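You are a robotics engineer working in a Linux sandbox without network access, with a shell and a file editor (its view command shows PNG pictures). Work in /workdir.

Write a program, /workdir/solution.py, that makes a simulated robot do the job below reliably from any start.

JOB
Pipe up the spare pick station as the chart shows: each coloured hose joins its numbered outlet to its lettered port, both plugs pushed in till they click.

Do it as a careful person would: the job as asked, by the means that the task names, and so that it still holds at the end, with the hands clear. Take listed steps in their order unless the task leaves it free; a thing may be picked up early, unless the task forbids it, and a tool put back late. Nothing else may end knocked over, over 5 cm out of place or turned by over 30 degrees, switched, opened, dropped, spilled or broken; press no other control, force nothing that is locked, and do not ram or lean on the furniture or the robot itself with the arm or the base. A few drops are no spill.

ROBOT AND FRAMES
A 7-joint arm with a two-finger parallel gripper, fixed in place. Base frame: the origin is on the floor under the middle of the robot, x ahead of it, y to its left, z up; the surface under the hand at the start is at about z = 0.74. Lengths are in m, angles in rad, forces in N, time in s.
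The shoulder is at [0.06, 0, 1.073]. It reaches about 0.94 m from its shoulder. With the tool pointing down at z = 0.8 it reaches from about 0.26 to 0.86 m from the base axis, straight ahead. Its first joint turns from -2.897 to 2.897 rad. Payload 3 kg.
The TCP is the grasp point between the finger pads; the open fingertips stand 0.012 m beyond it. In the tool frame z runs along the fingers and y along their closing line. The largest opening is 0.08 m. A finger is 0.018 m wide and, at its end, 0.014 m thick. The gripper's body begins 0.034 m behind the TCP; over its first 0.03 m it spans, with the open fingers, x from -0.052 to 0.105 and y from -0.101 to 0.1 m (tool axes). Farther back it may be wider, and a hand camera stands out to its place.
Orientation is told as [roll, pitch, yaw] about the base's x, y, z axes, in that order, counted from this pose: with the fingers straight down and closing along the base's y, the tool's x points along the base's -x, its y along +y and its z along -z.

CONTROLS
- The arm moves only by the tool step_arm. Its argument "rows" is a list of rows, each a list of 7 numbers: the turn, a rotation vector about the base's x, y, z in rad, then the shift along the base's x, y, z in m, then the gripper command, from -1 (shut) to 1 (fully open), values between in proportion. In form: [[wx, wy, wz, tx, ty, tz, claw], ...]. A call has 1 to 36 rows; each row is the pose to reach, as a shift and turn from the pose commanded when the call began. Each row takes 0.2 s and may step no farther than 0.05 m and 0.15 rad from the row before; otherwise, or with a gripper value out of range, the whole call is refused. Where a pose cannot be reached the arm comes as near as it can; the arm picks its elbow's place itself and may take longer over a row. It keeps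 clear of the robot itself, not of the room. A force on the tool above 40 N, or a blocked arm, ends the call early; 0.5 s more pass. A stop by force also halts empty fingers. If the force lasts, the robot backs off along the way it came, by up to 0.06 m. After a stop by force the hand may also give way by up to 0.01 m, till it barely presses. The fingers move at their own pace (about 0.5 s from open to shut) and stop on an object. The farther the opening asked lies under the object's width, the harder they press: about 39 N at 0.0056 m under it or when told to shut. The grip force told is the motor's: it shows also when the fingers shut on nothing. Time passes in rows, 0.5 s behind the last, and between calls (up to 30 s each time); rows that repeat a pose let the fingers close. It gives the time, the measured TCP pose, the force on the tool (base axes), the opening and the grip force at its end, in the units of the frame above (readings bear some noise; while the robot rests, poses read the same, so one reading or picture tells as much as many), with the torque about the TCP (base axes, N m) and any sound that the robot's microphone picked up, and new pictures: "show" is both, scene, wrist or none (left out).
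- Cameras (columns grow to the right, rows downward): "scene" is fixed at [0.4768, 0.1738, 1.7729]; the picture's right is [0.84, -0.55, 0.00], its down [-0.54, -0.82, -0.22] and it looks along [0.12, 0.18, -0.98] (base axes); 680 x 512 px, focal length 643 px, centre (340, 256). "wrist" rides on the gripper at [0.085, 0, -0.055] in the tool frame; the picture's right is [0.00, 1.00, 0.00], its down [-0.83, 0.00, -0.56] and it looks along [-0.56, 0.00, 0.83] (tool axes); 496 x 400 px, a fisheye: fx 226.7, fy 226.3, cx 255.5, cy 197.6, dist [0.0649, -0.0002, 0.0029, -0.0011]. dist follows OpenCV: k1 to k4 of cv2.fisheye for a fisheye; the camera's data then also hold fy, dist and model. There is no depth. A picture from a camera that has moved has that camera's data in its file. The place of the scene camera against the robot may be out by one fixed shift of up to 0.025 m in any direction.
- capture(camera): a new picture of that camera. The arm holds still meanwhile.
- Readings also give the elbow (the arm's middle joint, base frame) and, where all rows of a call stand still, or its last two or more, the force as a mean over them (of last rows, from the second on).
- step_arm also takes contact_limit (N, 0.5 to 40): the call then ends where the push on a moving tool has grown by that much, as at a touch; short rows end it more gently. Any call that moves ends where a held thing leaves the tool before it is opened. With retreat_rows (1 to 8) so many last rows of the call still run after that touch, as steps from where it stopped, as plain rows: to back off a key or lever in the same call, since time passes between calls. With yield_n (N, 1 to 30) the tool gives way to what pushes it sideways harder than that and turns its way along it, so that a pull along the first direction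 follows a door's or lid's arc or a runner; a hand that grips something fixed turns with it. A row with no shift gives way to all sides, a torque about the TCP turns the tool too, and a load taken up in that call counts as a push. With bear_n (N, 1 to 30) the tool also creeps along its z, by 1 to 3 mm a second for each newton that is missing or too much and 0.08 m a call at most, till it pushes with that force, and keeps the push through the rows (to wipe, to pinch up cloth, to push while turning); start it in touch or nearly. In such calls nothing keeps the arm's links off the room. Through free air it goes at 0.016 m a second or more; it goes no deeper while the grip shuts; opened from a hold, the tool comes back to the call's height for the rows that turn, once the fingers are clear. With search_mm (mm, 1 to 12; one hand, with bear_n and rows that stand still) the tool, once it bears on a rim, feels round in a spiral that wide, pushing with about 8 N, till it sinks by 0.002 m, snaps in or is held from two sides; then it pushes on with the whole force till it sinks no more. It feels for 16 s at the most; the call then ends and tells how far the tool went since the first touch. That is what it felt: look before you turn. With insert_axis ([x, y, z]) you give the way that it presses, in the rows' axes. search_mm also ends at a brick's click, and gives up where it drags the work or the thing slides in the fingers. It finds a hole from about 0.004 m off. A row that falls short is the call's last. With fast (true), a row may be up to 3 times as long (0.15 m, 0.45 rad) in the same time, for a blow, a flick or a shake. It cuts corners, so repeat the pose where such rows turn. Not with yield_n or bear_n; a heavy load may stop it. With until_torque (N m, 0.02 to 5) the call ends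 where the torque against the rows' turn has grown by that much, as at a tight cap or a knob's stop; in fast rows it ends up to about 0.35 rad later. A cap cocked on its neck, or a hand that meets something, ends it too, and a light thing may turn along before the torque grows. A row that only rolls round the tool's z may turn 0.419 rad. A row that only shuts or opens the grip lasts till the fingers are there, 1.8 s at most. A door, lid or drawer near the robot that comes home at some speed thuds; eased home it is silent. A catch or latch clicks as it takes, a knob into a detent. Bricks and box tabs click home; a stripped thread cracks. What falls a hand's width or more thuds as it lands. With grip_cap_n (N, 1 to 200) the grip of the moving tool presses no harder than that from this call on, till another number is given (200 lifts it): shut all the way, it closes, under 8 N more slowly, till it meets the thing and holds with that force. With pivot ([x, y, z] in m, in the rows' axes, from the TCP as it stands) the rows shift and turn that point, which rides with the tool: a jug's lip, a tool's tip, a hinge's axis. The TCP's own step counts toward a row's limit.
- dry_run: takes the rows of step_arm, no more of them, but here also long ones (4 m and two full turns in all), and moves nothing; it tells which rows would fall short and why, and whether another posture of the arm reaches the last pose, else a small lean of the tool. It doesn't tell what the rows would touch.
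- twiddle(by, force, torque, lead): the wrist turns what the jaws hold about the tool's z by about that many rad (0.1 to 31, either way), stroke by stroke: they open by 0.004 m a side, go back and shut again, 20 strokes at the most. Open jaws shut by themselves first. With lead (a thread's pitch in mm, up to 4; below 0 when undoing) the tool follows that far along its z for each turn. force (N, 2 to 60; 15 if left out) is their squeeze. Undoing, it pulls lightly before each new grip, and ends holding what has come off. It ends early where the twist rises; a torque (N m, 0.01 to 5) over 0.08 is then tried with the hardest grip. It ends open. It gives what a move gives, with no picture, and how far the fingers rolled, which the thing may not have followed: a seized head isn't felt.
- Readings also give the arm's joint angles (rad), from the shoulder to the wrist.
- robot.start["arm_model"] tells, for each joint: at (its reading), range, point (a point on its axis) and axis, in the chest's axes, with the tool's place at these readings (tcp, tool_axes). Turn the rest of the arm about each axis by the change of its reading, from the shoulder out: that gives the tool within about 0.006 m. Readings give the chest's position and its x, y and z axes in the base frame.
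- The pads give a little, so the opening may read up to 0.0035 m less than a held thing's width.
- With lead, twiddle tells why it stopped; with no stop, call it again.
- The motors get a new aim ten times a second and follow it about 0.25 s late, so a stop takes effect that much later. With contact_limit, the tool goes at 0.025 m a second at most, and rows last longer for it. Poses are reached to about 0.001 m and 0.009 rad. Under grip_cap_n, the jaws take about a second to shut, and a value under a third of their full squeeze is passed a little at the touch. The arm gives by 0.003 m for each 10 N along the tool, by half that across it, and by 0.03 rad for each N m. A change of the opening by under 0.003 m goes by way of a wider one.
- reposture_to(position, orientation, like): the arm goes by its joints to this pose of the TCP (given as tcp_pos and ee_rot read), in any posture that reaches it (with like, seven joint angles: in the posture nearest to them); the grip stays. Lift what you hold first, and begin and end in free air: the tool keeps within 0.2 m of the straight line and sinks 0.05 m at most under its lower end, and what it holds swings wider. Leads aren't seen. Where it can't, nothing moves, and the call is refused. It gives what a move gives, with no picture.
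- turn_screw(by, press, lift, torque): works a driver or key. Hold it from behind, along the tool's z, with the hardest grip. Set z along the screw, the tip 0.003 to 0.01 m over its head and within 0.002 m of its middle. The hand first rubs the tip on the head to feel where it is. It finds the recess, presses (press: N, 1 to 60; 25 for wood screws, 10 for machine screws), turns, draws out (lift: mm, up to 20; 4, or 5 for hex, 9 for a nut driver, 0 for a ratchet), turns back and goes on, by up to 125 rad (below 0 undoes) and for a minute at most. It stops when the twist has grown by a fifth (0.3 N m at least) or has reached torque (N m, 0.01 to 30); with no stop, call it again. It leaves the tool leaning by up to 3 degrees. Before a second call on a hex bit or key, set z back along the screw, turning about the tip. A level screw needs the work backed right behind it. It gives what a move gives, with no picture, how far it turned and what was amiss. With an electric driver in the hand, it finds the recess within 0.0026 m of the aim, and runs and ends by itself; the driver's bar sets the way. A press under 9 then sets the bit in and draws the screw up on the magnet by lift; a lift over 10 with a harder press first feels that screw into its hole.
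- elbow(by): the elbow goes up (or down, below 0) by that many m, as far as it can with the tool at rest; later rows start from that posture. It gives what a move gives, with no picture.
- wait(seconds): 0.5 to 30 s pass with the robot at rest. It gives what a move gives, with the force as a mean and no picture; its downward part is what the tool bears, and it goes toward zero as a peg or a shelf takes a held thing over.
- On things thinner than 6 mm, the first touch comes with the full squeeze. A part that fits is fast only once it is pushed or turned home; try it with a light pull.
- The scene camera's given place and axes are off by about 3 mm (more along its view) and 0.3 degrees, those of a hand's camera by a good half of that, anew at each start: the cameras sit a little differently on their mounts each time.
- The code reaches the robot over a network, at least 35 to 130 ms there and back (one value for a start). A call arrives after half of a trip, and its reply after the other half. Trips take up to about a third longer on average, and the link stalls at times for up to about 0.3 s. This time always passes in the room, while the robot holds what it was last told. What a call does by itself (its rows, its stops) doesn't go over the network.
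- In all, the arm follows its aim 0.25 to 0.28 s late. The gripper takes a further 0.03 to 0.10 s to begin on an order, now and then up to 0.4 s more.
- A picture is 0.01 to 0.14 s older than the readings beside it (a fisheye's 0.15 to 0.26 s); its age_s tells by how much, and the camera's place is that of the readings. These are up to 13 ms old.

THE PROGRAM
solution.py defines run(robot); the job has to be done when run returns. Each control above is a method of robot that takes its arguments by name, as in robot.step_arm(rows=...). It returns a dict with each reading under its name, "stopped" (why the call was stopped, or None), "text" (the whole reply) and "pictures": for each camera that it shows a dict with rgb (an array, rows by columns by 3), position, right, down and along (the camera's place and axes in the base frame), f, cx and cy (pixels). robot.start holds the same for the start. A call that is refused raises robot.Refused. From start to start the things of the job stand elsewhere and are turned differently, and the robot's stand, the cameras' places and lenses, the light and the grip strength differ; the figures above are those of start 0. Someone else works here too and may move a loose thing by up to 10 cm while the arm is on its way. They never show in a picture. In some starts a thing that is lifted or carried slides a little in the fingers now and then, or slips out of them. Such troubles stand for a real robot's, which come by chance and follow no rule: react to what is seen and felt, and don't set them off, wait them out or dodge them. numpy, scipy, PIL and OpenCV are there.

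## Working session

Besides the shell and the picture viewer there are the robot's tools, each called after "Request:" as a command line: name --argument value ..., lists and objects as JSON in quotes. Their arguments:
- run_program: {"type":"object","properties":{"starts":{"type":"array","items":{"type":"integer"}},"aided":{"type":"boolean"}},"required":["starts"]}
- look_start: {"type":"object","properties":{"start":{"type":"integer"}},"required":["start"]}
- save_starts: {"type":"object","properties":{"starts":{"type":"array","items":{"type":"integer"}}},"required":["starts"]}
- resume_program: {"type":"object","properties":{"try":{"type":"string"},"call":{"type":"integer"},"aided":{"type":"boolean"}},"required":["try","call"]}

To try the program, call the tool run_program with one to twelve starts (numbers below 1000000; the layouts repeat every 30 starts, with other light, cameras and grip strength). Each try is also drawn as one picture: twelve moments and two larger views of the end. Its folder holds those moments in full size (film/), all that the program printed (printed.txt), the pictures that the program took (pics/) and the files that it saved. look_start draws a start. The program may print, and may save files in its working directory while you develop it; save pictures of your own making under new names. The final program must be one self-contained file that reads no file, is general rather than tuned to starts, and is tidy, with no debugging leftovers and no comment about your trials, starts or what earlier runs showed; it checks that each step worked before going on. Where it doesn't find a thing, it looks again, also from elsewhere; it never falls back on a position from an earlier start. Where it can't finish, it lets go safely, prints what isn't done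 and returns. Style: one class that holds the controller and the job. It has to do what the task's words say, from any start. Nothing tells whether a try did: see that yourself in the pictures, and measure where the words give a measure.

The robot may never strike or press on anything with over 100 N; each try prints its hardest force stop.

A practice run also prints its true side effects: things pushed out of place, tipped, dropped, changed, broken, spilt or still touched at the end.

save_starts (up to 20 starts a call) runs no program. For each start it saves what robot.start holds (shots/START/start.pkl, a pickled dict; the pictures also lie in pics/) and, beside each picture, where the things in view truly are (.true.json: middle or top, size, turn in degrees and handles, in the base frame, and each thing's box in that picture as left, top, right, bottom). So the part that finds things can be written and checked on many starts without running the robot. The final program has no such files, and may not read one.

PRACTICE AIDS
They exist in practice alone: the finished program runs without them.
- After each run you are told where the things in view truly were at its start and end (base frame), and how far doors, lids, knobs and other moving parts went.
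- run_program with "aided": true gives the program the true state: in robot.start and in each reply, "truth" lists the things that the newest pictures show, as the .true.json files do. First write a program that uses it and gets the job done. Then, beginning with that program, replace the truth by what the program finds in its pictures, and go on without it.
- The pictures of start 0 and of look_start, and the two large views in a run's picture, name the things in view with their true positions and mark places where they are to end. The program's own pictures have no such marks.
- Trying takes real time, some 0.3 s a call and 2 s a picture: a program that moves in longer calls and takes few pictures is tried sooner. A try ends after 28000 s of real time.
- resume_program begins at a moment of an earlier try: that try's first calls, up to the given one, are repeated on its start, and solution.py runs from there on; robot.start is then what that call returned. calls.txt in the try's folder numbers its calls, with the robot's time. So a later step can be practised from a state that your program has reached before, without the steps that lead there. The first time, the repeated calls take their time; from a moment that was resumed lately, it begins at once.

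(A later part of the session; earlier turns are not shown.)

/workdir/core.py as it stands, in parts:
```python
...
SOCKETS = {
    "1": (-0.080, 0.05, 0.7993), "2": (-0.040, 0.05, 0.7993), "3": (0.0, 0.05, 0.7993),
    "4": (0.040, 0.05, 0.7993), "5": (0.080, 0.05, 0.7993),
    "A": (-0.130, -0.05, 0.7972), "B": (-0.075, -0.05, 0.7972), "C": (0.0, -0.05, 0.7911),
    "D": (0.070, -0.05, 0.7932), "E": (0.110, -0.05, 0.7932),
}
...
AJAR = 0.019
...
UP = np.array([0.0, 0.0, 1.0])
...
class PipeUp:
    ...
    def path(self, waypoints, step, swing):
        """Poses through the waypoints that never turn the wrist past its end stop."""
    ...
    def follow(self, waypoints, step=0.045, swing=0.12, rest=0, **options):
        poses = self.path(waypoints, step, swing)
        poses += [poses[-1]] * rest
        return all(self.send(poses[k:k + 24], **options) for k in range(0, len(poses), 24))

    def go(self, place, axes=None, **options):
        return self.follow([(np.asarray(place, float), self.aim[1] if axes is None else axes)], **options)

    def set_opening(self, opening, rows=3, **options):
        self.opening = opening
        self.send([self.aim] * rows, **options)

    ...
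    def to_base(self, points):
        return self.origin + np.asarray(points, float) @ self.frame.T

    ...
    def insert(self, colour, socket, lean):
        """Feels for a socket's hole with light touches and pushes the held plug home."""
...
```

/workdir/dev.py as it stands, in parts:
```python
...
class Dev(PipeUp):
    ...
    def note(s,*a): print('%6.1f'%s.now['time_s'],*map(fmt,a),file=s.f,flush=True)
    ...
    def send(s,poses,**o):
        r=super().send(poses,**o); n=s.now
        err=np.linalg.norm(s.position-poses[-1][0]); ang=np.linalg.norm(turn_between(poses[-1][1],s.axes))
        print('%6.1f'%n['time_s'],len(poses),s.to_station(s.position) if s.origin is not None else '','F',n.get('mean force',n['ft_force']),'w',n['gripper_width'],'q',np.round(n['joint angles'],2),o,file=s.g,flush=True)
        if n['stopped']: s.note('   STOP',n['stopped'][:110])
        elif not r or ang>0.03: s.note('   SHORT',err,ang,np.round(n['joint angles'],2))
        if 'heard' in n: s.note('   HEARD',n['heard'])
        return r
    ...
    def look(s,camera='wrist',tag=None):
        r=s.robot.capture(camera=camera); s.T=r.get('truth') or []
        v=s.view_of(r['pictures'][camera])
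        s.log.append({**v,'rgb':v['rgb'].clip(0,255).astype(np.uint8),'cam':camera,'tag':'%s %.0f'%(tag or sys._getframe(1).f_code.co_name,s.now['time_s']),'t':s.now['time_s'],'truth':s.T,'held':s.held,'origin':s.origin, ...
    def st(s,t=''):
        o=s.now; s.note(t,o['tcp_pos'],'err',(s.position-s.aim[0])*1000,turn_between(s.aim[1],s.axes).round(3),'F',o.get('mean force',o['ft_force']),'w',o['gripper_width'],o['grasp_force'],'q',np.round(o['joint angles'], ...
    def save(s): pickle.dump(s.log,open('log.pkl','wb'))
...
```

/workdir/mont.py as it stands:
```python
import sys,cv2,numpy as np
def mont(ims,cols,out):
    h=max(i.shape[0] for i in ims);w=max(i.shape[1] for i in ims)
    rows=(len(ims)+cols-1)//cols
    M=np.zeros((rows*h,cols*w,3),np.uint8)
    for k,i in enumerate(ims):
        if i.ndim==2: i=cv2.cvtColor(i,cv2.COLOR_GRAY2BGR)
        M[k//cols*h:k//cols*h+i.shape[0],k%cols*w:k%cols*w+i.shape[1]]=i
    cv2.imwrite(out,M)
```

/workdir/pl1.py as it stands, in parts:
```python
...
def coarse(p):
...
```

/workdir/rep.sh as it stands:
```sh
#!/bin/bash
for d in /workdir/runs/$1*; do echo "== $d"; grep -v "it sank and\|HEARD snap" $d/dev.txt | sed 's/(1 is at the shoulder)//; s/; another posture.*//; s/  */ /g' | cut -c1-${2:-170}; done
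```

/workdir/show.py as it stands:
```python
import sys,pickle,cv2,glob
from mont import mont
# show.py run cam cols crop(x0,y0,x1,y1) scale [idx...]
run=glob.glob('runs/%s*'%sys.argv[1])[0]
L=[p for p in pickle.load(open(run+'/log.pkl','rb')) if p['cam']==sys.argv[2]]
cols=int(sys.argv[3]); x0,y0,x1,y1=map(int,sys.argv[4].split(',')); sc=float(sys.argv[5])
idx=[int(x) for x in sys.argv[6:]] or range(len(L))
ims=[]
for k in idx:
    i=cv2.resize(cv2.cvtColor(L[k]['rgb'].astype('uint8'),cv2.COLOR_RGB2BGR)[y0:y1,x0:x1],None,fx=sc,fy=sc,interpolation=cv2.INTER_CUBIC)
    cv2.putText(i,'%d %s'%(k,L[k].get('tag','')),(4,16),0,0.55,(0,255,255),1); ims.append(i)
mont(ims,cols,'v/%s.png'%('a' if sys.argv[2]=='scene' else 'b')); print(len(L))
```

```bash
cd /workdir && sed -n 308,575p core.py
```

```text
                "dist": np.array(picture["dist"], float) if fisheye else None,
                "tool": (self.position, self.axes), "width": self.now["gripper_width"]}
        return self.remount(view, self.mount_error if fisheye else np.zeros(6))

    @staticmethod
    def remount(view, error):
        place, axes = view["given"]
        return {**view, "position": place + axes.T @ error[:3], "axes": turn(error[3:]) @ axes}

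    def look(self, camera="wrist"):
        return self.view_of(self.robot.capture(camera=camera)["pictures"][camera])

    def look_at(self, target, distance, yaw, tilt):
        axes = tool_axes(yaw, tilt)
        self.go(target - axes @ (CAMERA_ALONG * distance + CAMERA_AT), axes, rest=2)
        return self.look()

    # ----------------------------------------------------------------- station

    def to_base(self, points):
        return self.origin + np.asarray(points, float) @ self.frame.T

    def to_station(self, points):
        return (np.asarray(points, float) - self.origin) @ self.frame

    @staticmethod
    def spot_station(view):
        """Where the pattern of ten white labels fits the picture best: score (0 to 1), x, y, yaw."""
        cell = 0.002
        xs, ys = np.arange(0.0, 1.0, cell), np.arange(-0.7, 0.8, cell)
        shade = np.log(sample(view, grid(UP * LABEL_Z, heading(0), heading(np.pi / 2), xs, ys)).min(2) + 12)
        radius = np.hypot(*np.mgrid[-9:10, -9:10]) * cell
        label, ground = (radius >= 0.006) & (radius <= 0.0105), (radius >= 0.0145) & (radius <= 0.018)
        kernel = (label / label.sum() - ground / ground.sum()).astype(np.float32)
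        response = np.clip(cv2.filter2D(shade, -1, kernel) / 0.6, -0.5, 1.0)
        best = (-1.0, 0.0, 0.0, 0.0)
        for yaw in np.radians(np.arange(-179.0, 180.0, 2.0)):
            offsets = np.rint(LABELS @ turn([0, 0, yaw]).T / cell).astype(int)
            score = sum(np.roll(response, (-dy, -dx), (0, 1)) for dx, dy, _ in offsets) / len(offsets)
            j, i = np.unravel_index(score.argmax(), score.shape)
            best = max(best, (float(score[j, i]), xs[i], ys[j], yaw))
        return best

    def sight_mark(self, view, mark, is_label, reach):
        """The pixel at which a label or a socket's hole near the station point mark is seen, or None."""
        cell = 0.0004
        half = 34 if is_label else 16
        y, x = np.mgrid[-half:half + 1, -half:half + 1] * cell
        if is_label:
            size = np.maximum(abs(x), abs(y))
            bright, dark = (size > 0.009) & (size <= 0.011), (size > 0.011) & (size < 0.013)
        else:
            size = np.hypot(x, y)
            bright, dark = (size > 0.0035) & (size < 0.0058), size < 0.003
        kernel = (bright / bright.sum() - dark / dark.sum()).astype(np.float32)
        margin = int(reach / cell)
        steps = np.arange(-half - margin, half + margin + 1) * cell
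        centre = self.to_base(mark)
        patch = sample(view, grid(centre, self.frame[:, 0], self.frame[:, 1], steps, steps)).mean(2)
        score = cv2.matchTemplate(patch, kernel, cv2.TM_CCORR)
        top = peak(score)
        if top is None or patch.min() < 1 or score.max() < 0.25 * patch.mean():
            return None
        return project(view, centre + self.frame[:, :2] @ (top - margin) * cell)

    def fit_station(self, views):
        """Fits the station's place and the hand camera's mounting error to the labels and holes seen."""
        marks = np.vstack([LABELS, HOLES])
        state = np.r_[self.origin, np.arctan2(self.frame[1, 0], self.frame[0, 0]), self.mount_error]
        for reach in (0.008, 0.004, 0.003):
            seen = []
            for view in views:
                mounted = self.remount(view, state[4:])
                pixels = {k: self.sight_mark(mounted, mark, k < len(LABELS), reach) for k, mark in enumerate(marks)}
                pixels = {k: pixel for k, pixel in pixels.items() if pixel is not None}
                if pixels:
                    seen.append((view, marks[list(pixels)], np.array(list(pixels.values()))))

            def misfit(x):
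                errors = [project(self.remount(view, x[4:]), x[:3] + points @ turn([0, 0, x[3]]).T) - pixels
                          for view, points, pixels in seen]
                return np.concatenate([*map(np.ravel, errors), 0.3 * x[4:] / 0.003, [0.3 * x[2] / 0.001]])

            fit = least_squares(misfit, state, loss="cauchy", f_scale=0.4, x_scale=0.001)
            state = fit.x
            self.origin, self.frame = state[:3], turn([0, 0, state[3]])
        self.mount_error = state[4:]
        return int((np.linalg.norm(fit.fun[:-7].reshape(-1, 2), axis=1) < 0.8).sum())

    def find_station(self):
        views = [self.view_of(picture) for picture in self.now["pictures"].values()]
        _, x, y, yaw = max(map(self.spot_station, views))
        self.origin, self.frame = np.array([x, y, 0.0]), turn([0, 0, yaw])
        ahead = np.arctan2(y, x - 0.06)
        first = self.look_at(self.to_base([0, 0, 0.77]), 0.28, ahead, -0.3)
        _, x, y, yaw = self.spot_station(first)
        self.origin, self.frame = np.array([x, y, 0.0]), turn([0, 0, yaw])
        views = [first]
        for u, distance, twist, tilt in ((0.05, 0.21, -1.2, -0.2), (0, 0.18, 0.0, 0.1), (0, 0.18, 0.8, -0.3), (0, 0.21, 2.0, 0.0)):
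            views.append(self.look_at(self.to_base([u, 0, 0.77]), distance, ahead + twist, tilt))
        return self.fit_station(views)

    # ------------------------------------------------------------------- plugs

    def spot_plugs(self, view, colour, height=LYING_Z):
        """Plugs of a colour that seem to lie at this height: (score, middle, axis toward the nose), best first."""
        cell = 0.001
        us, vs = np.arange(-0.46, 0.52, cell), np.arange(-0.22, 0.40, cell)
        points = grid(self.to_base([0, 0, height]), self.frame[:, 0], self.frame[:, 1], us, vs)
        cover = paint(sample(view, points), colour, cell).astype(np.float32)
        blobs = cv2.GaussianBlur(cover, (0, 0), 4) - cv2.GaussianBlur(cover, (0, 0), 12)
        rows, columns = np.nonzero((blobs > 0.18) & (blobs == cv2.dilate(blobs, np.ones((13, 13)))))
        angles = np.radians(np.arange(0, 360, 6.0))
        along, across = np.meshgrid(np.arange(-32, 26.0), np.arange(-13, 14.0), indexing="ij")
        cos, sin = np.cos(angles)[:, None, None], np.sin(angles)[:, None, None]
        dx, dy = (np.float32(d.reshape(len(angles), -1)) for d in (along * cos - across * sin, along * sin + across * cos))
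        side = abs(across)
        body, flanks = (abs(along) <= 8) & (side <= 4), (abs(along) <= 10) & (side >= 9)
        nose, shoulders = (along >= 14) & (side <= 6), (along <= -13) & (side >= 7)
        found = []
        for row, column in zip(rows, columns):
            seen = cv2.remap(cover, dx + np.float32(column), dy + np.float32(row), cv2.INTER_LINEAR)
            seen = seen.reshape(-1, *along.shape)
            hose = seen[:, :12, 9:18].max(2).mean(1)
            score = (0.7 * seen[:, body].mean(1) + 0.5 * np.minimum(hose, 0.6) - seen[:, flanks].mean(1)
                     - 0.7 * seen[:, nose].mean(1) - 0.5 * seen[:, shoulders].mean(1))
            k = score.argmax()
            found.append((float(score[k]), points[row, column], self.frame @ heading(angles[k])))
        return sorted((plug for plug in found if plug[0] > 0.4), key=lambda plug: -plug[0])

    @staticmethod
    def draw_plug(eye, plane, middle, axis):
        """The coloured part of a plug as seen from eye on a square patch; plane is (centre, axes, cell, half)."""
        centre, axes, cell, half = plane
        fine = 3
        canvas = np.zeros((fine * (2 * half + 1),) * 2, np.uint8)
        side = unit(np.cross(axis, axes[2]))
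        angles = np.linspace(0, 2 * np.pi, 16, endpoint=False)[:, None]
        ring = np.cos(angles) * side + np.sin(angles) * np.cross(axis, side)
        level = (eye - middle) @ axis
        for part in sorted((NOSE, BODY, COLLAR), key=lambda part: -max(part[0] - level, level - part[1])):
            rays = (np.vstack([middle + end * axis + part[2] * ring for end in part[:2]]) - eye) @ axes.T
            spots = rays[:, :2] / rays[:, 2:] * np.linalg.norm(centre - eye) / cell
            corners = np.rint(((spots + half) * fine + (fine - 1) / 2) * 16).astype(np.int32)
            cv2.fillConvexPoly(canvas, cv2.convexHull(corners), 255 * (part is BODY), cv2.LINE_8, 4)
        return cv2.resize(np.float32(canvas) / 255, (2 * half + 1,) * 2, interpolation=cv2.INTER_AREA)

    def fit_plug(self, views, colour, middle, axis, keep_height=False):
        """Fits a plug's pose to its outline in the views: middle, axis and the worst view's likeness (0 to 1)."""
        cell, half = 0.0005, 48
        steps = np.arange(-half, half + 1) * cell
        patches = []
        for view in views:
            ray = unit(middle - view["position"])
            right = unit(np.cross(view["axes"][1], ray))
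            axes = np.array([right, np.cross(ray, right), ray])
            cover = np.float32(paint(sample(view, grid(middle, axes[0], axes[1], steps, steps)), colour, cell))
            patches.append((view["position"], (middle, axes, cell, half), cover))
        side = unit(np.cross(UP, axis))
        top = np.cross(axis, side)

        def pose(x):
            x = x * ([1, 1, 0, 1, 0] if keep_height else 1)
            return middle + x[:3] * 0.001, unit(axis + 0.05 * (x[3] * side + x[4] * top))

        def compare(x, soften, masks):
            pairs = []
            for (eye, plane, cover), mask in zip(patches, masks):
                drawn = cv2.GaussianBlur(self.draw_plug(eye, plane, *pose(x)), (0, 0), np.hypot(soften, 1.2))
                pairs.append((drawn[mask], cv2.GaussianBlur(cover, (0, 0), soften)[mask]))
            return pairs

        def misfit(x, soften, masks):
            errors = [drawn * (drawn @ seen) / (drawn @ drawn + 1e-6) - seen for drawn, seen in compare(x, soften, masks)]
            return np.concatenate([*errors, 0.1 * x[2:]])

        x = np.zeros(5)
        for soften, rim in ((4.0, 27), (1.0, 13)):
            masks = [cv2.dilate(self.draw_plug(eye, plane, *pose(x)), np.ones((rim, rim))) > 0.5 for eye, plane, _ in patches]
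            for _ in range(6):
                slopes = np.array([(misfit(x + d, soften, masks) - misfit(x - d, soften, masks)) / 0.8
                                   for d in 0.4 * np.eye(5)])
                change = -np.linalg.solve(slopes @ slopes.T + 0.01 * np.eye(5), slopes @ misfit(x, soften, masks))
                x = x + np.clip(change, -3, 3)
                if abs(change).max() < 0.08:
                    break
        likeness = min(np.corrcoef(drawn, seen)[0, 1] if min(drawn.std(), seen.std()) > 0.05 else 0.0
                       for drawn, seen in compare(x, 1.0, masks))
        return *pose(x), float(likeness)

    # -------------------------------------------------------------- finding

    def outward(self, degrees):
        """The level direction at this angle in the station's frame: 0 is to the right, 90 toward the chart."""
        return self.frame @ heading(np.radians(degrees))

    def pointing(self, degrees, tilt):
        """Tool axes with the camera toward this direction of the station; a tilt above 0 lowers the camera."""
        return self.frame @ tool_axes(np.radians(degrees + 180), tilt)

    def survey(self, side):
        """A picture from above of the table to the left (-1) or right (1) of the station."""
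        axes = self.pointing(90 - 90 * side, -0.45)
        place = self.to_base([0.27 * side, 0.03, TABLE_Z]) - axes @ (CAMERA_ALONG * 0.32 + CAMERA_AT)
        self.opening = AJAR
        self.straighten()
        self.follow(self.over(place, axes), rest=1)
        self.surveys[side] = self.look()
        return self.surveys[side]

    def loose_plugs(self, side, colour):
        """The plugs of a colour that lie on one side of the station, as (middle, axis)."""
        view = self.survey(side)
        plugs = []
        for _, middle, axis in self.spot_plugs(view, colour)[:6]:
            u, v, _ = self.to_station(middle)
            if 0.15 < u * side < (0.44 if side > 0 else 0.375):
                middle, axis, likeness = self.fit_plug([view], colour, middle, axis, keep_height=True)
                if likeness > 0.84:
                    plugs.append((middle, axis))
        return plugs

    def clutter(self, side, colour):
        """A function that tells how far points on the table are from the hoses of other colours."""
        cell = 0.001
        us, vs = np.arange(-0.46, 0.52, cell), np.arange(-0.22, 0.40, cell)
        patch = sample(self.surveys[side], grid(self.to_base([0, 0, TABLE_Z + 0.003]), *self.frame.T[:2], us, vs))
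        others = [other for other in (*TINTS, "black") if other != colour and other not in self.seated.values()]
        taken = sum((paint(patch, other, cell) > 0.4 for other in others), np.zeros(patch.shape[:2]))
        room = cv2.distanceTransform(np.uint8(taken == 0), cv2.DIST_L2, 3) * cell

        def distance(points):
            columns, rows = np.rint((self.to_station(points)[:, :2] - [us[0], vs[0]]) / cell).astype(int).T
            return room[np.clip(rows, 0, len(vs) - 1), np.clip(columns, 0, len(us) - 1)].min(initial=1.0)

        return distance

    def awkwardness(self, middle, axis, distance):
        """How hard it is to take a plug that lies so at a slant: 0 is easy, and from 1 on it is not to be tried."""
        place, axes = self.grasp_pose(middle, axis, SLANT)
        outward = axes[:, 2] @ heading(bearing(place))
        return max(np.interp(self.clearance(place, axes, AJAR), [-0.1, 0.003, 0.012], [10, 1, 0]),
                   np.interp(outward, [0.41, 0.57, 1.0], [0, 1, 3]),
                   np.interp(yaw_margin(place, axes), [0, 0.3, 0.5], [2, 1, 0]),
                   np.interp(self.finger_room(place, axes, distance), [0, 0.001, 0.012], [1.5, 0.8, 0]))

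    @staticmethod
    def finger_room(place, axes, distance):
        """How far the tips of the fingers, standing ajar, are from other hoses on the table."""
        tips = [(x, side * (AJAR / 2 + y), 0.012) for x in (-0.008, 0, 0.008) for y in (-0.003, 0.002, 0.007, 0.012)
                for side in (-1, 1)]
        tips = place + np.array(tips) @ axes.T
        return distance(tips[tips[:, 2] < TABLE_Z + 0.005])

    def rank_spots(self, spots, side, colour):
        """Sorts spots (middle, axis, cost) by how well a plug that lies there can be picked up for plugging."""
        distance = self.clutter(side, colour)

        def cost(spot):
            middle, axis, extra = spot
            u, v, _ = self.to_station(middle + 0.02 * axis)
            room = distance(middle + np.outer([-0.018, -0.006, 0.006, 0.018], axis))
            return (extra + max(0.02 - room, 0) / 0.02 + 2 * self.awkwardness(middle, axis, distance)
                    + max(-0.12 - v, -0.345 - u, u - 0.40, 0) / 0.015)

        return [spot[:2] for spot in sorted(spots, key=cost)]

    def trail_spots(self, socket, side, colour, wish):
```

```bash
cd /workdir && ./rep.sh 022 200; ls runs/022*; ls runs | tail -5
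```

```text
== /workdir/runs/022_start21
 15.8 86 [0.5111 0.257 0.0006] [ 0.0022 0.0001 0.0017 0.0009 -0.0047 0.001 ]
 24.6 plugs blue (([-0.1957 0.1751 0.746 ] [-0.0263 0.9997 0. ]) ([-0.1901 -0.1049 0.746 ] [ 0.0341 -0.9994 0. ]))
 32.1 measure blue | err [ 1.6 -1.1 0.6] yaw -0.4 z 0.7466 pitch 0.0 lk 0.97 | err [ 1.6 -1.1 0.5] yaw -0.3 z 0.7466 pitch -1.6 lk 0.97
 32.1 gap -0.0144 2.5234 ([-0.2868 0.0135 0.7454] [-0.9848 -0.1736 0. ])
 32.1 shift [-0.26 -0.0755 0.753 ] 90.0000 False 0.0000 0.0022
 47.5 plugs blue (([-0.1818 0.1898 0.746 ] [0.1022 0.9948 0. ]) ([-0.2605 -0.076 0.746 ] [-0.136 -0.9907 0. ]))
 54.6 measure blue | err [ 1.2 -0.3 0.6] yaw 0.1 z 0.7466 pitch 0.0 lk 0.95 | err [ 0.6 -0.2 -1.3] yaw 0.3 z 0.7448 pitch -2.4 lk 0.97
 54.6 gap 0.0074 0.5648 ([-0.2868 0.0135 0.7454] [-0.9848 -0.1736 0. ])
 59.4 gauge blue -0.0011 0.6716 true shift [-1.2 -0. 0.6] w 0.0103 tilt 90
 59.4 lean 45
 69.0 carry 0 [-0.073 0.057 0.872] ([-0.245 -0.005 0.753])
 69.0 gauge blue -0.0004 0.4274 true shift [-0.5 -0.5 1.4] w 0.0104 tilt 1
 77.7 press 4/3.0[1 1 2] 8/5.3[ 0 -1 6] 11/6.8[ 0 -2 11] 14/9.6[ 0 -1 13] 18/11.5[ 1 -2 14]snap
 77.7 pull 6.8100 0.0001 None
 78.7 insert 1 0.0000 0.0000 0.0114
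 100.7 plugs red (([0.3383 0.2313 0.746 ] [0.2765 0.961 0. ]) ([ 0.2584 -0.0359 0.746 ] [-0.2967 -0.955 0. ]))
 109.4 measure red | err [ 1.5 -0.7 0.6] yaw 0.5 z 0.7466 pitch 0.0 lk 0.98 | err [ 1.4 -0.7 0.6] yaw 0.7 z 0.7467 pitch -4.0 lk 0.98
 109.4 gap 0.0104 0.4953 ([-0.2181 0.1613 0.7454] [-0.848 0.5299 0. ])
 114.2 gauge red -0.0016 0.8579 true shift [-2.5 0.1 0.6] w 0.0104 tilt 91
 114.2 lean 45
 127.4 carry 0 [-0.033 0.057 0.871] ([-0.195 0.09 0.751])
 127.4 gauge red -0.0006 0.3735 true shift [-0.1 0.2 0.4] w 0.0104 tilt 5
 136.1 press 4/3.1[0 0 4] 8/5.3[-1 -1 6] 11/6.8[-1 -3 12] 14/9.8[ 0 -2 14] 18/11.4[ 0 -1 15]snap
 136.1 pull 5.3100 0.0002 None
 137.1 insert 2 0.0000 0.0000 0.0113
 150.7 plugs red (([-0.2007 0.0919 0.746 ] [-0.3661 0.9306 0. ]))
 169.7 measure red | err [ 1. 0.3 -1.4] yaw -69.5 z 0.7466 pitch 0.0 lk 0.89 | err [0.9 0.5 0.4] yaw -70.8 z 0.7492 pitch -17.4 lk 0.97
 169.7 gap -0.0060 1.7887 None
 169.7 shift [-0.2522 0.0648 0.7543] 105.0000 True 0.0030 0.0125
 197.6 plugs red (([-0.2496 0.0639 0.746 ] [-0.9186 0.3952 0. ]))
 201.0 measure red | err [ 0.9 -0.6 -5.4] yaw -18.8 z 0.7466 pitch 0.0 lk 0.71 | err [1.4 0.3 0.1] yaw -20.3 z 0.7531 pitch -23.3 lk 0.98
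 201.0 gap 0.0414 0.0000 None
 205.4 gauge red -0.0011 0.5654 true shift [-2.1 0.4 1. ] w 0.0107 tilt 68
 205.4 lean 320
 217.2 carry 0 [-0.124 -0.056 0.87 ] ([-0.04 0.049 0.807])
 217.2 gauge red -0.0011 0.4061 true shift [-1.3 0.2 0.8] w 0.0107 tilt 2
 227.1 press 4/3.3[ 0 -1 4] 8/5.6[ 0 -1 7] 11/7.2[-1 -2 14] 14/9.5[-1 -1 16] 18/12.7[ 0 -1 16] 20/14.3[ 1 -1 17]
 227.1 pull 5.1400 0.0003 None
 228.1 insert A 0.0000 0.0000 0.0141
 241.0 plugs blue (([-0.2817 -0.0363 0.746 ] [-0.9857 -0.1684 0. ]))
 244.3 measure blue | err [ 1. -0. -1.4] yaw -19.9 z 0.7466 pitch 0.0 lk 0.92 | err [ 0.9 0. -0.1] yaw -19.4 z 0.7486 pitch -16.2 lk 0.97
 244.3 gap 0.0336 0.0000 None
 248.7 gauge blue -0.0014 0.8215 true shift [-1.7 0.5 0.4] w 0.0110 tilt 74
 248.7 lean 315
 259.0 carry 0 [-0.068 -0.057 0.87 ] ([-0.08 0.05 0.807])
 259.0 gauge blue -0.0006 0.4371 true shift [-0.6 -0.4 0.1] w 0.0110 tilt 1
 267.7 press 4/3.1[ 0 -1 3] 8/5.6[-1 -1 6] 11/6.7[ 0 0 11] 14/9.9[ 0 0 12] 18/12.1[ 0 -2 15]snap
 267.7 pull 5.4200 0.0001 None
 268.6 insert B 0.0000 0.0000 0.0121
 287.9 plugs green (([-0.2494 0.1958 0.746 ] [0.3024 0.9532 0. ]))
 300.6 measure green | err [1.3 1. 0.6] yaw -0.8 z 0.7466 pitch 0.0 lk 0.95 | err [ 0.6 0.9 -1.4] yaw -0.8 z 0.7448 pitch -2.9 lk 0.97
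 300.6 gap 0.0104 1.5000 ([ 0.3161 -0.0901 0.7454] [ 0.9816 -0.1908 0. ])
 300.6 shift [-0.2758 0.1935 0.7549] 75.0000 True 0.0030 0.0101
 322.8 plugs green (([-0.2773 0.2036 0.746 ] [0.0142 0.9999 0. ]))
 336.7 measure green | err [1.2 1.1 0.6] yaw -0.3 z 0.7466 pitch 0.0 lk 0.85 | err [-0.2 0.9 -3.9] yaw -1.0 z 0.7422 pitch -2.9 lk 0.98
 336.7 gap 0.0104 1.5984 ([ 0.3161 -0.0901 0.7454] [ 0.9816 -0.1908 0. ])
 336.7 shift [-0.2901 0.2008 0.7549] 75.0000 True 0.0030 0.0084
 359.2 plugs green (([-0.2903 0.2058 0.746 ] [-0.0846 0.9964 0. ]) ([-0.1833 -0.0414 0.746 ] [ 0.4714 -0.8819 0. ]))
 368.1 measure green | err [ 1.1 -0.9 0.6] yaw 0.1 z 0.7466 pitch 0.0 lk 0.95 | err [ 0.7 -0.8 -0.7] yaw 0.2 z 0.7453 pitch -0.2 lk 0.96
 368.1 gap -0.0025 1.4828 ([ 0.3161 -0.0901 0.7454] [ 0.9816 -0.1908 0. ])
 378.2 measure green | err [ 1.5 -0.2 0.6] yaw 0.3 z 0.7466 pitch 0.0 lk 0.96 | err [ 1.6 -0.2 1.1] yaw 0.1 z 0.7472 pitch -1.4 lk 0.96
 378.2 gap 0.0070 1.6697 ([ 0.3161 -0.0901 0.7454] [ 0.9816 -0.1908 0. ])
 378.2 shift [-0.2297 0.2031 0.7549] 75.0000 True 0.0030 0.0051
calls.txt
calls_dev.txt
dev.txt
film
film.png
log.pkl
pics
printed.txt
solution.py
018_start21
019_start21
020_start21
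021_start21
022_start21
```

```bash
cd /workdir && ls -la --time-style=full-iso runs/022*/ runs/021*/ | cut -c30-; nproc; wc -l runs/022*/calls.txt; python show.py 022 scene 3 100,0,680,400 1
```

```text
4096 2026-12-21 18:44:19.851400516 +0000 .
4096 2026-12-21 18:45:55.447396222 +0000 ..
1163 1970-01-01 00:00:00.000000000 +0000 calls.txt
5732 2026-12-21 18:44:06.356511447 +0000 calls_dev.txt
1547 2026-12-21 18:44:07.063401090 +0000 dev.txt
4096 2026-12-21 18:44:19.843400516 +0000 film
3416 1970-01-01 00:00:00.000000000 +0000 film.png
5827 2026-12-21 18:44:07.068437668 +0000 log.pkl
4096 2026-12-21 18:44:07.027660210 +0000 pics
   0 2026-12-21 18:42:24.719405686 +0000 printed.txt
1574 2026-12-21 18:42:24.371284119 +0000 solution.py



 4096 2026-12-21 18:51:12.631381978 +0000 .
 4096 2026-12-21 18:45:55.447396222 +0000 ..
 4395 1970-01-01 00:00:00.000000000 +0000 calls.txt
17809 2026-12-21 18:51:02.780029036 +0000 calls_dev.txt
 4993 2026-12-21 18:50:53.850604411 +0000 dev.txt
 4096 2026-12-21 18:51:12.611381979 +0000 film
97492 1970-01-01 00:00:00.000000000 +0000 film.png
32890 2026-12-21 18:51:02.803382419 +0000 log.pkl
 4096 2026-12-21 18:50:53.181549407 +0000 pics
    0 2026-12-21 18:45:55.778326192 +0000 printed.txt
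  729 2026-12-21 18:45:55.457051494 +0000 solution.py
2
220 runs/022_start21/calls.txt
4
```

View /workdir/runs/022_start21/film.png

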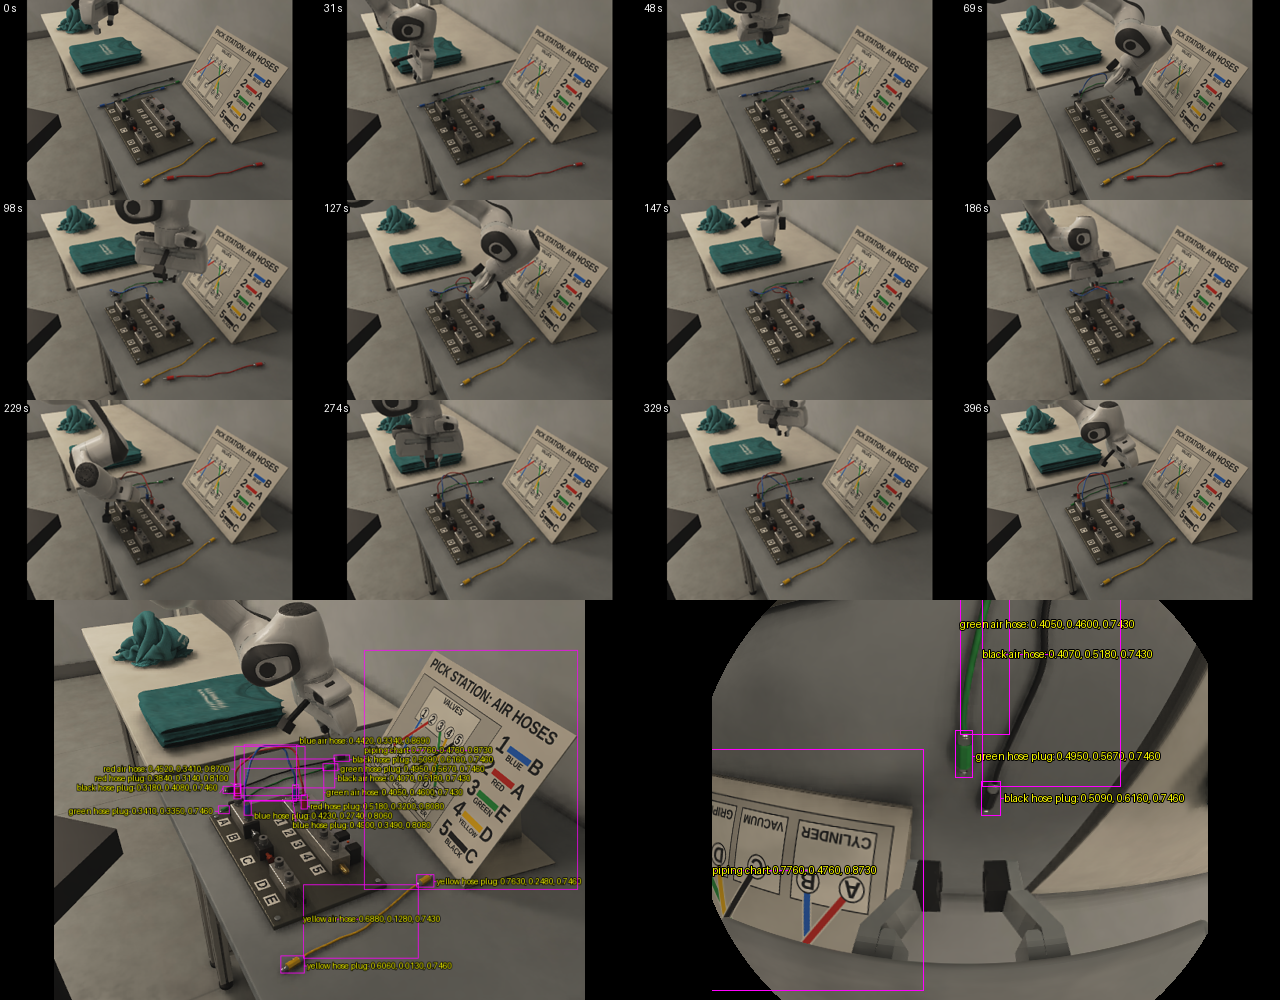

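```bash
cd /workdir && awk 'NR>=128 && NR<=146' runs/022*/calls.txt | cut -c1-150; head -3 runs/022*/calls.txt; grep -n "^ 22[0-9]" runs/022*/calls_dev.txt | cut -c1-150; python - <<'E'
import pickle,json,glob,numpy as np
np.set_printoptions(precision=3,suppress=True,linewidth=200)
from core import *
for s in range(30):
    T=json.load(open(glob.glob('shots/%d/pics/*scene.true.json'%s)[0]))
    T=T if isinstance(T,list) else T.get('things',T)
    if s==0: print([ (t['name'],list(t)) for t in T][:4]); print([t for t in T if 'chart' in t['name']])
E
python -c "
import pickle; c=pickle.load(open('/workdir/coarse.pkl','rb')); print(type(c), list(c.items())[:2] if isinstance(c,dict) else c[:2])"; cat ex3.py
```

```text
128 226.0 s step_arm
129 227.1 s step_arm
130 228.1 s step_arm
131 229.3 s step_arm
132 230.4 s step_arm
133 233.8 s step_arm
134 239.3 s step_arm
135 241.0 s step_arm
136 241.1 s capture
137 242.9 s step_arm
138 242.9 s capture
139 244.3 s step_arm
140 244.3 s capture
141 244.6 s dry_run
142 245.7 s step_arm
143 247.3 s step_arm
144 248.7 s step_arm
145 248.8 s capture
146 248.8 s dry_run
1 3.0 s step_arm
2 3.0 s capture
3 6.7 s step_arm
85: 220.2 3 [-0.1229 -0.056   0.8213] F [-0.71, -0.07, 3.37] w 0.0107 q [ 1.52  0.38 -0.88  2.58  1.83  0.9  -2.59] {}
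86: 221.3 3 [-0.1227 -0.056   0.8189] F [-0.65, -0.86, 6.51] w 0.0107 q [ 1.54  0.4  -0.9   2.57  1.84  0.92 -2.59] {}
87: 222.5 3 [-0.1227 -0.0558  0.8173] F [-1.81, -0.23, 13.22] w 0.0107 q [ 1.53  0.4  -0.89  2.57  1.85  0.93 -2.6 ] {}
88: 223.7 3 [-0.1227 -0.0557  0.815 ] F [-1.76, 0.15, 15.74] w 0.0107 q [ 1.52  0.41 -0.89  2.57  1.85  0.94 -2.6 ] {}
89: 224.8 3 [-0.1225 -0.056   0.8118] F [-0.05, -0.49, 15.79] w 0.0108 q [ 1.52  0.42 -0.88  2.57  1.87  0.94 -2.61] {}
90: 226.0 3 [-0.1228 -0.0561  0.8102] F [0.44, -1.2, 16.68] w 0.0108 q [ 1.52  0.43 -0.88  2.57  1.87  0.95 -2.62] {}
91: 227.1 3 [-0.1227 -0.0566  0.8105] F [3.29, 0.76, -5.63] w 0.0108 q [ 1.52  0.42 -0.88  2.57  1.87  0.93 -2.6 ] {}
92: 228.1 2 [-0.1226 -0.0565  0.8105] F [1.1, -2.7, 0.2] w 0.0108 q [ 1.52  0.42 -0.88  2.57  1.86  0.93 -2.6 ] {}
93: 229.3 2 [-0.1234 -0.0561  0.8104] F [0.1, -0.2, 0.16] w 0.0186 q [ 1.52  0.42 -0.87  2.57  1.87  0.93 -2.6 ] {}
[('blue air hose', ['name', 'centre', 'corners', 'top_z', 'box']), ('blue hose plug', ['name', 'centre', 'size', 'yaw', 'tilt', 'foot_top_z', 'box']), ('blue hose plug', ['name', 'centre', 'size', 'yaw', 'tilt', 'foot_top_z', 'box']), ('red air hose', ['name', 'centre', 'corners', 'top_z', 'box'])]
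[]
<class 'dict'> [(0, ((np.float32(5.3807516), np.float64(0.582), np.float64(0.34400000000000003), np.float64(-0.8028514559173916)), (np.float32(5.9995522), np.float64(0.5780000000000001), np.float64(0.328), np.float64(-0.8028514559173916)))), (1, ((np.float32(5.7922635), np.float64(0.542), np.float64(0.34800000000000003), np.float64(-0.767944870877505)), (np.float32(5.795838), np.float64(0.548), np.float64(0.36200000000000004), np.float64(-0.8028514559173916))))]
from core import *
import pickle,json
C=pickle.load(open('coarse.pkl','rb'))
class R: pass
ims=[]
for s in range(30):
    r=R(); r.start=pickle.load(open(f'shots/{s}/start.pkl','rb')); a=PipeUp(r); a.origin=np.array([C[s][1][1],C[s][1][2],0]); a.frame=turn([0,0,-np.pi/4])
    T={}
    for c in ['scene','wrist']:
        for t in json.load(open(f'shots/{s}/pics/000_{c}.true.json'))['things']:
            if 'plug' in t['name']: T[tuple(t['centre'])]=t
    line='%2d '%s; im=np.full((290,420,3),110,np.uint8); px=lambda p:(int(200+p[0]*500),int(190-p[1]*500))
    cv2.rectangle(im,px((-.165,-.1)),px((.165,.105)),(70,70,70),-1); cv2.line(im,px((-.4,-.165)),px((.45,-.165)),(0,0,0)); cv2.putText(im,str(s),px((-.02,0)),0,0.7,(255,255,255),1)
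    for col,bgr in dict(blue=(255,80,0),red=(0,0,255),green=(0,200,0),yellow=(0,220,255),black=(0,0,0)).items():
        P=sorted([t for t in T.values() if t['name'].startswith(col)],key=lambda t:a.to_station(t['centre'])[1])
        line+='| '+col[:3]+' '
        if len(P)==2: cv2.line(im,px(a.to_station(P[0]['centre'])),px(a.to_station(P[1]['centre'])),bgr,1)
        for t in P:
            st=a.to_station(t['centre']); ax=heading(np.radians(t['yaw']+90))
            far=(st[1]>0.1) if len(P)==1 else t is P[1]
            if ((ax@a.frame)[1]>0)!=far: ax=-ax
            m=np.array(t['centre'])-0.0025*ax
            cv2.line(im,px(a.to_station(m-.017*ax)),px(a.to_station(m+.02*ax)),bgr,5)
            gs=a.clearance(*a.grasp_pose(m,ax,SLANT),0.02)
            gv=max(a.clearance(*a.grasp_pose(m,ax,np.radians(sl),f),0.018) for sl in (90,75,105,60,120) for f in (0,1))
            line+=('S' if gs>0.003 else 'v' if gv>0.001 else '-')+('f%2d'%(100*np.linalg.norm(m[:2]-[.06,0])) if far else 'n')+' '
        line+='   '*(2-len(P))
    print(line); ims.append(im)
cv2.imwrite('v/a.png',cv2.resize(np.vstack([np.hstack(ims[k:k+5]) for k in range(0,30,5)]),None,fx=0.75,fy=0.75,interpolation=cv2.INTER_AREA))
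```

```bash
cd /workdir && cat > solution.py <<'E'
import sys; sys.path.insert(0,'/workdir')
from dev import *
def run(robot):
    a=Dev(robot)
    try: job(a,robot)
    except Exception: a.note(traceback.format_exc()[-300:])
    finally: a.save()
def job(a,robot):
    L=pickle.load(open('/workdir/runs/022_start21/log.pkl','rb'))[-1]
    a.origin,a.frame=L['origin'],L['frame']; a.mount_error=np.array([0.0022,0.0001,0.0017,0.0009,-0.0047,0.001])
    a.seated={'1':'blue','2':'red'}
    a.opening=0.0
    a.st('start')
    a.set_opening(AJAR,rows=2); a.look()
    axes=a.aim[1]
    corner=axes@np.array([0.009,0,0.012])
    top=a.to_base(SOCKETS['A'])
    place=top+(0.036-0.0075)*UP-corner
    a.follow([(np.r_[a.aim[0][:2],place[2]],axes),(place,axes)],step=0.01,rest=1); a.st('placed'); a.look()
    a.set_opening(0.0); a.st('shut'); a.look()
    idle=a.force
    for r in (0.003,0.006,0.009,0.012,0.015,0.018):
        a.send([(place-r*UP,axes)]*3)
        a.note(r,(a.position+corner-top)@a.frame*1000,(a.force-idle)@a.frame,a.now['gripper_width'],a.now.get('heard'))
        if 'heard' in a.now: break
    a.look()
    a.set_opening(AJAR,rows=2); a.go(a.aim[0]-0.05*axes[:,2]); a.look()
    a.note([t for t in a.T if t['name']=='red hose plug'])
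E
python - <<'E'
import pickle,glob
for f in sorted(glob.glob('/workdir/runs/*/dev.txt')):
    import re
    t=open(f).read()
    g=re.findall(r'w 0\.0\d+ (\d+\.\d+) q',t)
    print(f.split('/')[3],sorted(set(round(float(x)) for x in g))[-3:])
E
```

```text
007_start21 [19, 20, 21]
008_start21 [0, 20]
009_start21 []
010_start21 []
011_start21 []
012_start21 []
013_start21 []
014_start21 []
015_start12 []
015_start21 []
016_start21 []
017_start21 []
018_start21 []
019_start21 []
020_start21 []
021_start21 []
022_start21 []
```

Request:
resume_program --try "022_start21" --call 130 --aided true

```text
start 21: the program ran to its end; ended at 243 s after 16 calls; force stops 2, the hardest at 43 N; side effects: none; picture: runs/023_start21/film.png
truly, at the start (base frame, m): blue air hose middle [0.396, 0.422, 0.743]; blue hose plug middle [0.498, 0.52, 0.746], turned -43.0 degrees; blue hose plug middle [0.302, 0.316, 0.746], turned -43.0 degrees; red air hose middle [0.794, 0.11, 0.743]; red hose plug middle [0.916, 0.182, 0.746], turned -62.0 degrees; red hose plug middle [0.667, 0.048, 0.746], turned -62.0 degrees; green air hose middle [0.453, 0.492, 0.744]; green hose plug middle [0.548, 0.597, 0.746], turned -41.0 degrees; green hose plug middle [0.373, 0.377, 0.746], turned -33.0 degrees; yellow air hose middle [0.688, 0.128, 0.743]; yellow hose plug middle [0.763, 0.248, 0.746], turned -34.0 degrees; yellow hose plug middle [0.606, 0.013, 0.746], turned -34.0 degrees; black air hose middle [0.412, 0.516, 0.743]; black hose plug middle [0.512, 0.617, 0.746], turned -43.0 degrees; black hose plug middle [0.319, 0.409, 0.746], turned -43.0 degrees
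truly, at the end (base frame, m): blue air hose middle [0.402, 0.362, 0.805]; blue hose plug middle [0.312, 0.438, 0.748], turned 64.0 degrees; blue hose plug middle [0.49, 0.349, 0.808], turned 112.0 degrees; red air hose middle [0.447, 0.322, 0.826]; red hose plug middle [0.384, 0.313, 0.806], turned -19.0 degrees; red hose plug middle [0.518, 0.321, 0.808], turned 111.0 degrees; green air hose middle [0.395, 0.486, 0.745]; green hose plug middle [0.491, 0.582, 0.746], turned -55.0 degrees; green hose plug middle [0.349, 0.357, 0.746], turned -10.0 degrees; yellow air hose middle [0.688, 0.128, 0.743]; yellow hose plug middle [0.763, 0.248, 0.746], turned -34.0 degrees; yellow hose plug middle [0.606, 0.013, 0.746], turned -34.0 degrees; black air hose middle [0.408, 0.517, 0.743]; black hose plug middle [0.51, 0.615, 0.746], turned -45.0 degrees; black hose plug middle [0.318, 0.408, 0.746], turned -39.0 degrees; piping chart middle [0.776, 0.476, 0.873], turned -53.0 degrees
```

```bash
cd /workdir && ./rep.sh 023 260; python show.py 023 wrist 3 150,120,360,340 2
```

```text
== /workdir/runs/023_start21
 228.6 start (0.3859 0.3030 0.8343) err [0. 0. 0.] [0. 0. 0.] F (-3.5000 -1.5000 19.3000) w 0.0029 19.9000 q [ 1.7 0.43 -1.08 2.6 1.85 1.02 -2.57]
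 232.2 SHORT 0.0042 0.0135 [ 1.72 0.42 -1.08 2.59 1.85 0.98 -2.55]
 232.2 placed (0.3838 0.3120 0.8370) err [0. 0. 0.] [0. 0. 0.] F (-0.3000 -0.4000 0.4000) w 0.0188 0.0000 q [ 1.72 0.42 -1.08 2.59 1.85 0.98 -2.55]
 233.6 shut (0.3839 0.3120 0.8369) err [ 0.1 0. -0.1] [ 0. 0. -0.001] F (0.0600 -0.1400 0.2000) w 0.0076 19.7000 q [ 1.72 0.42 -1.08 2.59 1.85 0.98 -2.55]
 234.8 0.0030 [-0.1083 0.1312 24.1733] [-0.75 0.4376 -3.95 ] 0.0076 None
 236.0 0.0060 [ 0.033 0.2728 24.0733] [-0.7267 -1.5352 5.64 ] 0.0076 None
 237.2 0.0090 [ 0.2444 0.9094 23.8733] [-1.8665 -0.2848 14.49 ] 0.0076 None
 238.3 0.0120 [ 0.3152 0.8388 21.6733] [-2.5028 -0.3562 15.25 ] 0.0080 None
 239.5 0.0150 [ 0.4569 0.5561 19.1733] [-2.884 -0.9364 16.86 ] 0.0081 None
 240.7 0.0180 [ 0.5276 0.6269 18.8733] [-3.9368 -1.7648 28.12 ] 0.0081 None
 242.3 SHORT 0.0084 0.0143 [ 1.68 0.44 -1.04 2.58 1.87 1.03 -2.56]
 243.4 SHORT 0.0088 0.0094 [ 1.74 0.29 -1.2 2.65 1.71 0.95 -2.56]
 243.4 ({'name': 'red hose plug', 'centre': [0.384, 0.313, 0.806], 'size': [0.012, 0.012, 0.039], 'yaw': -19.0, 'tilt': 1, 'foot_top_z': [0.786, 0.825]} {'name': 'red hose plug', 'centre': [0.518, 0.321, 0.808], 'size': [0.012, 0.012, 0.039], 'yaw': 111.0, 'ti
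5
```

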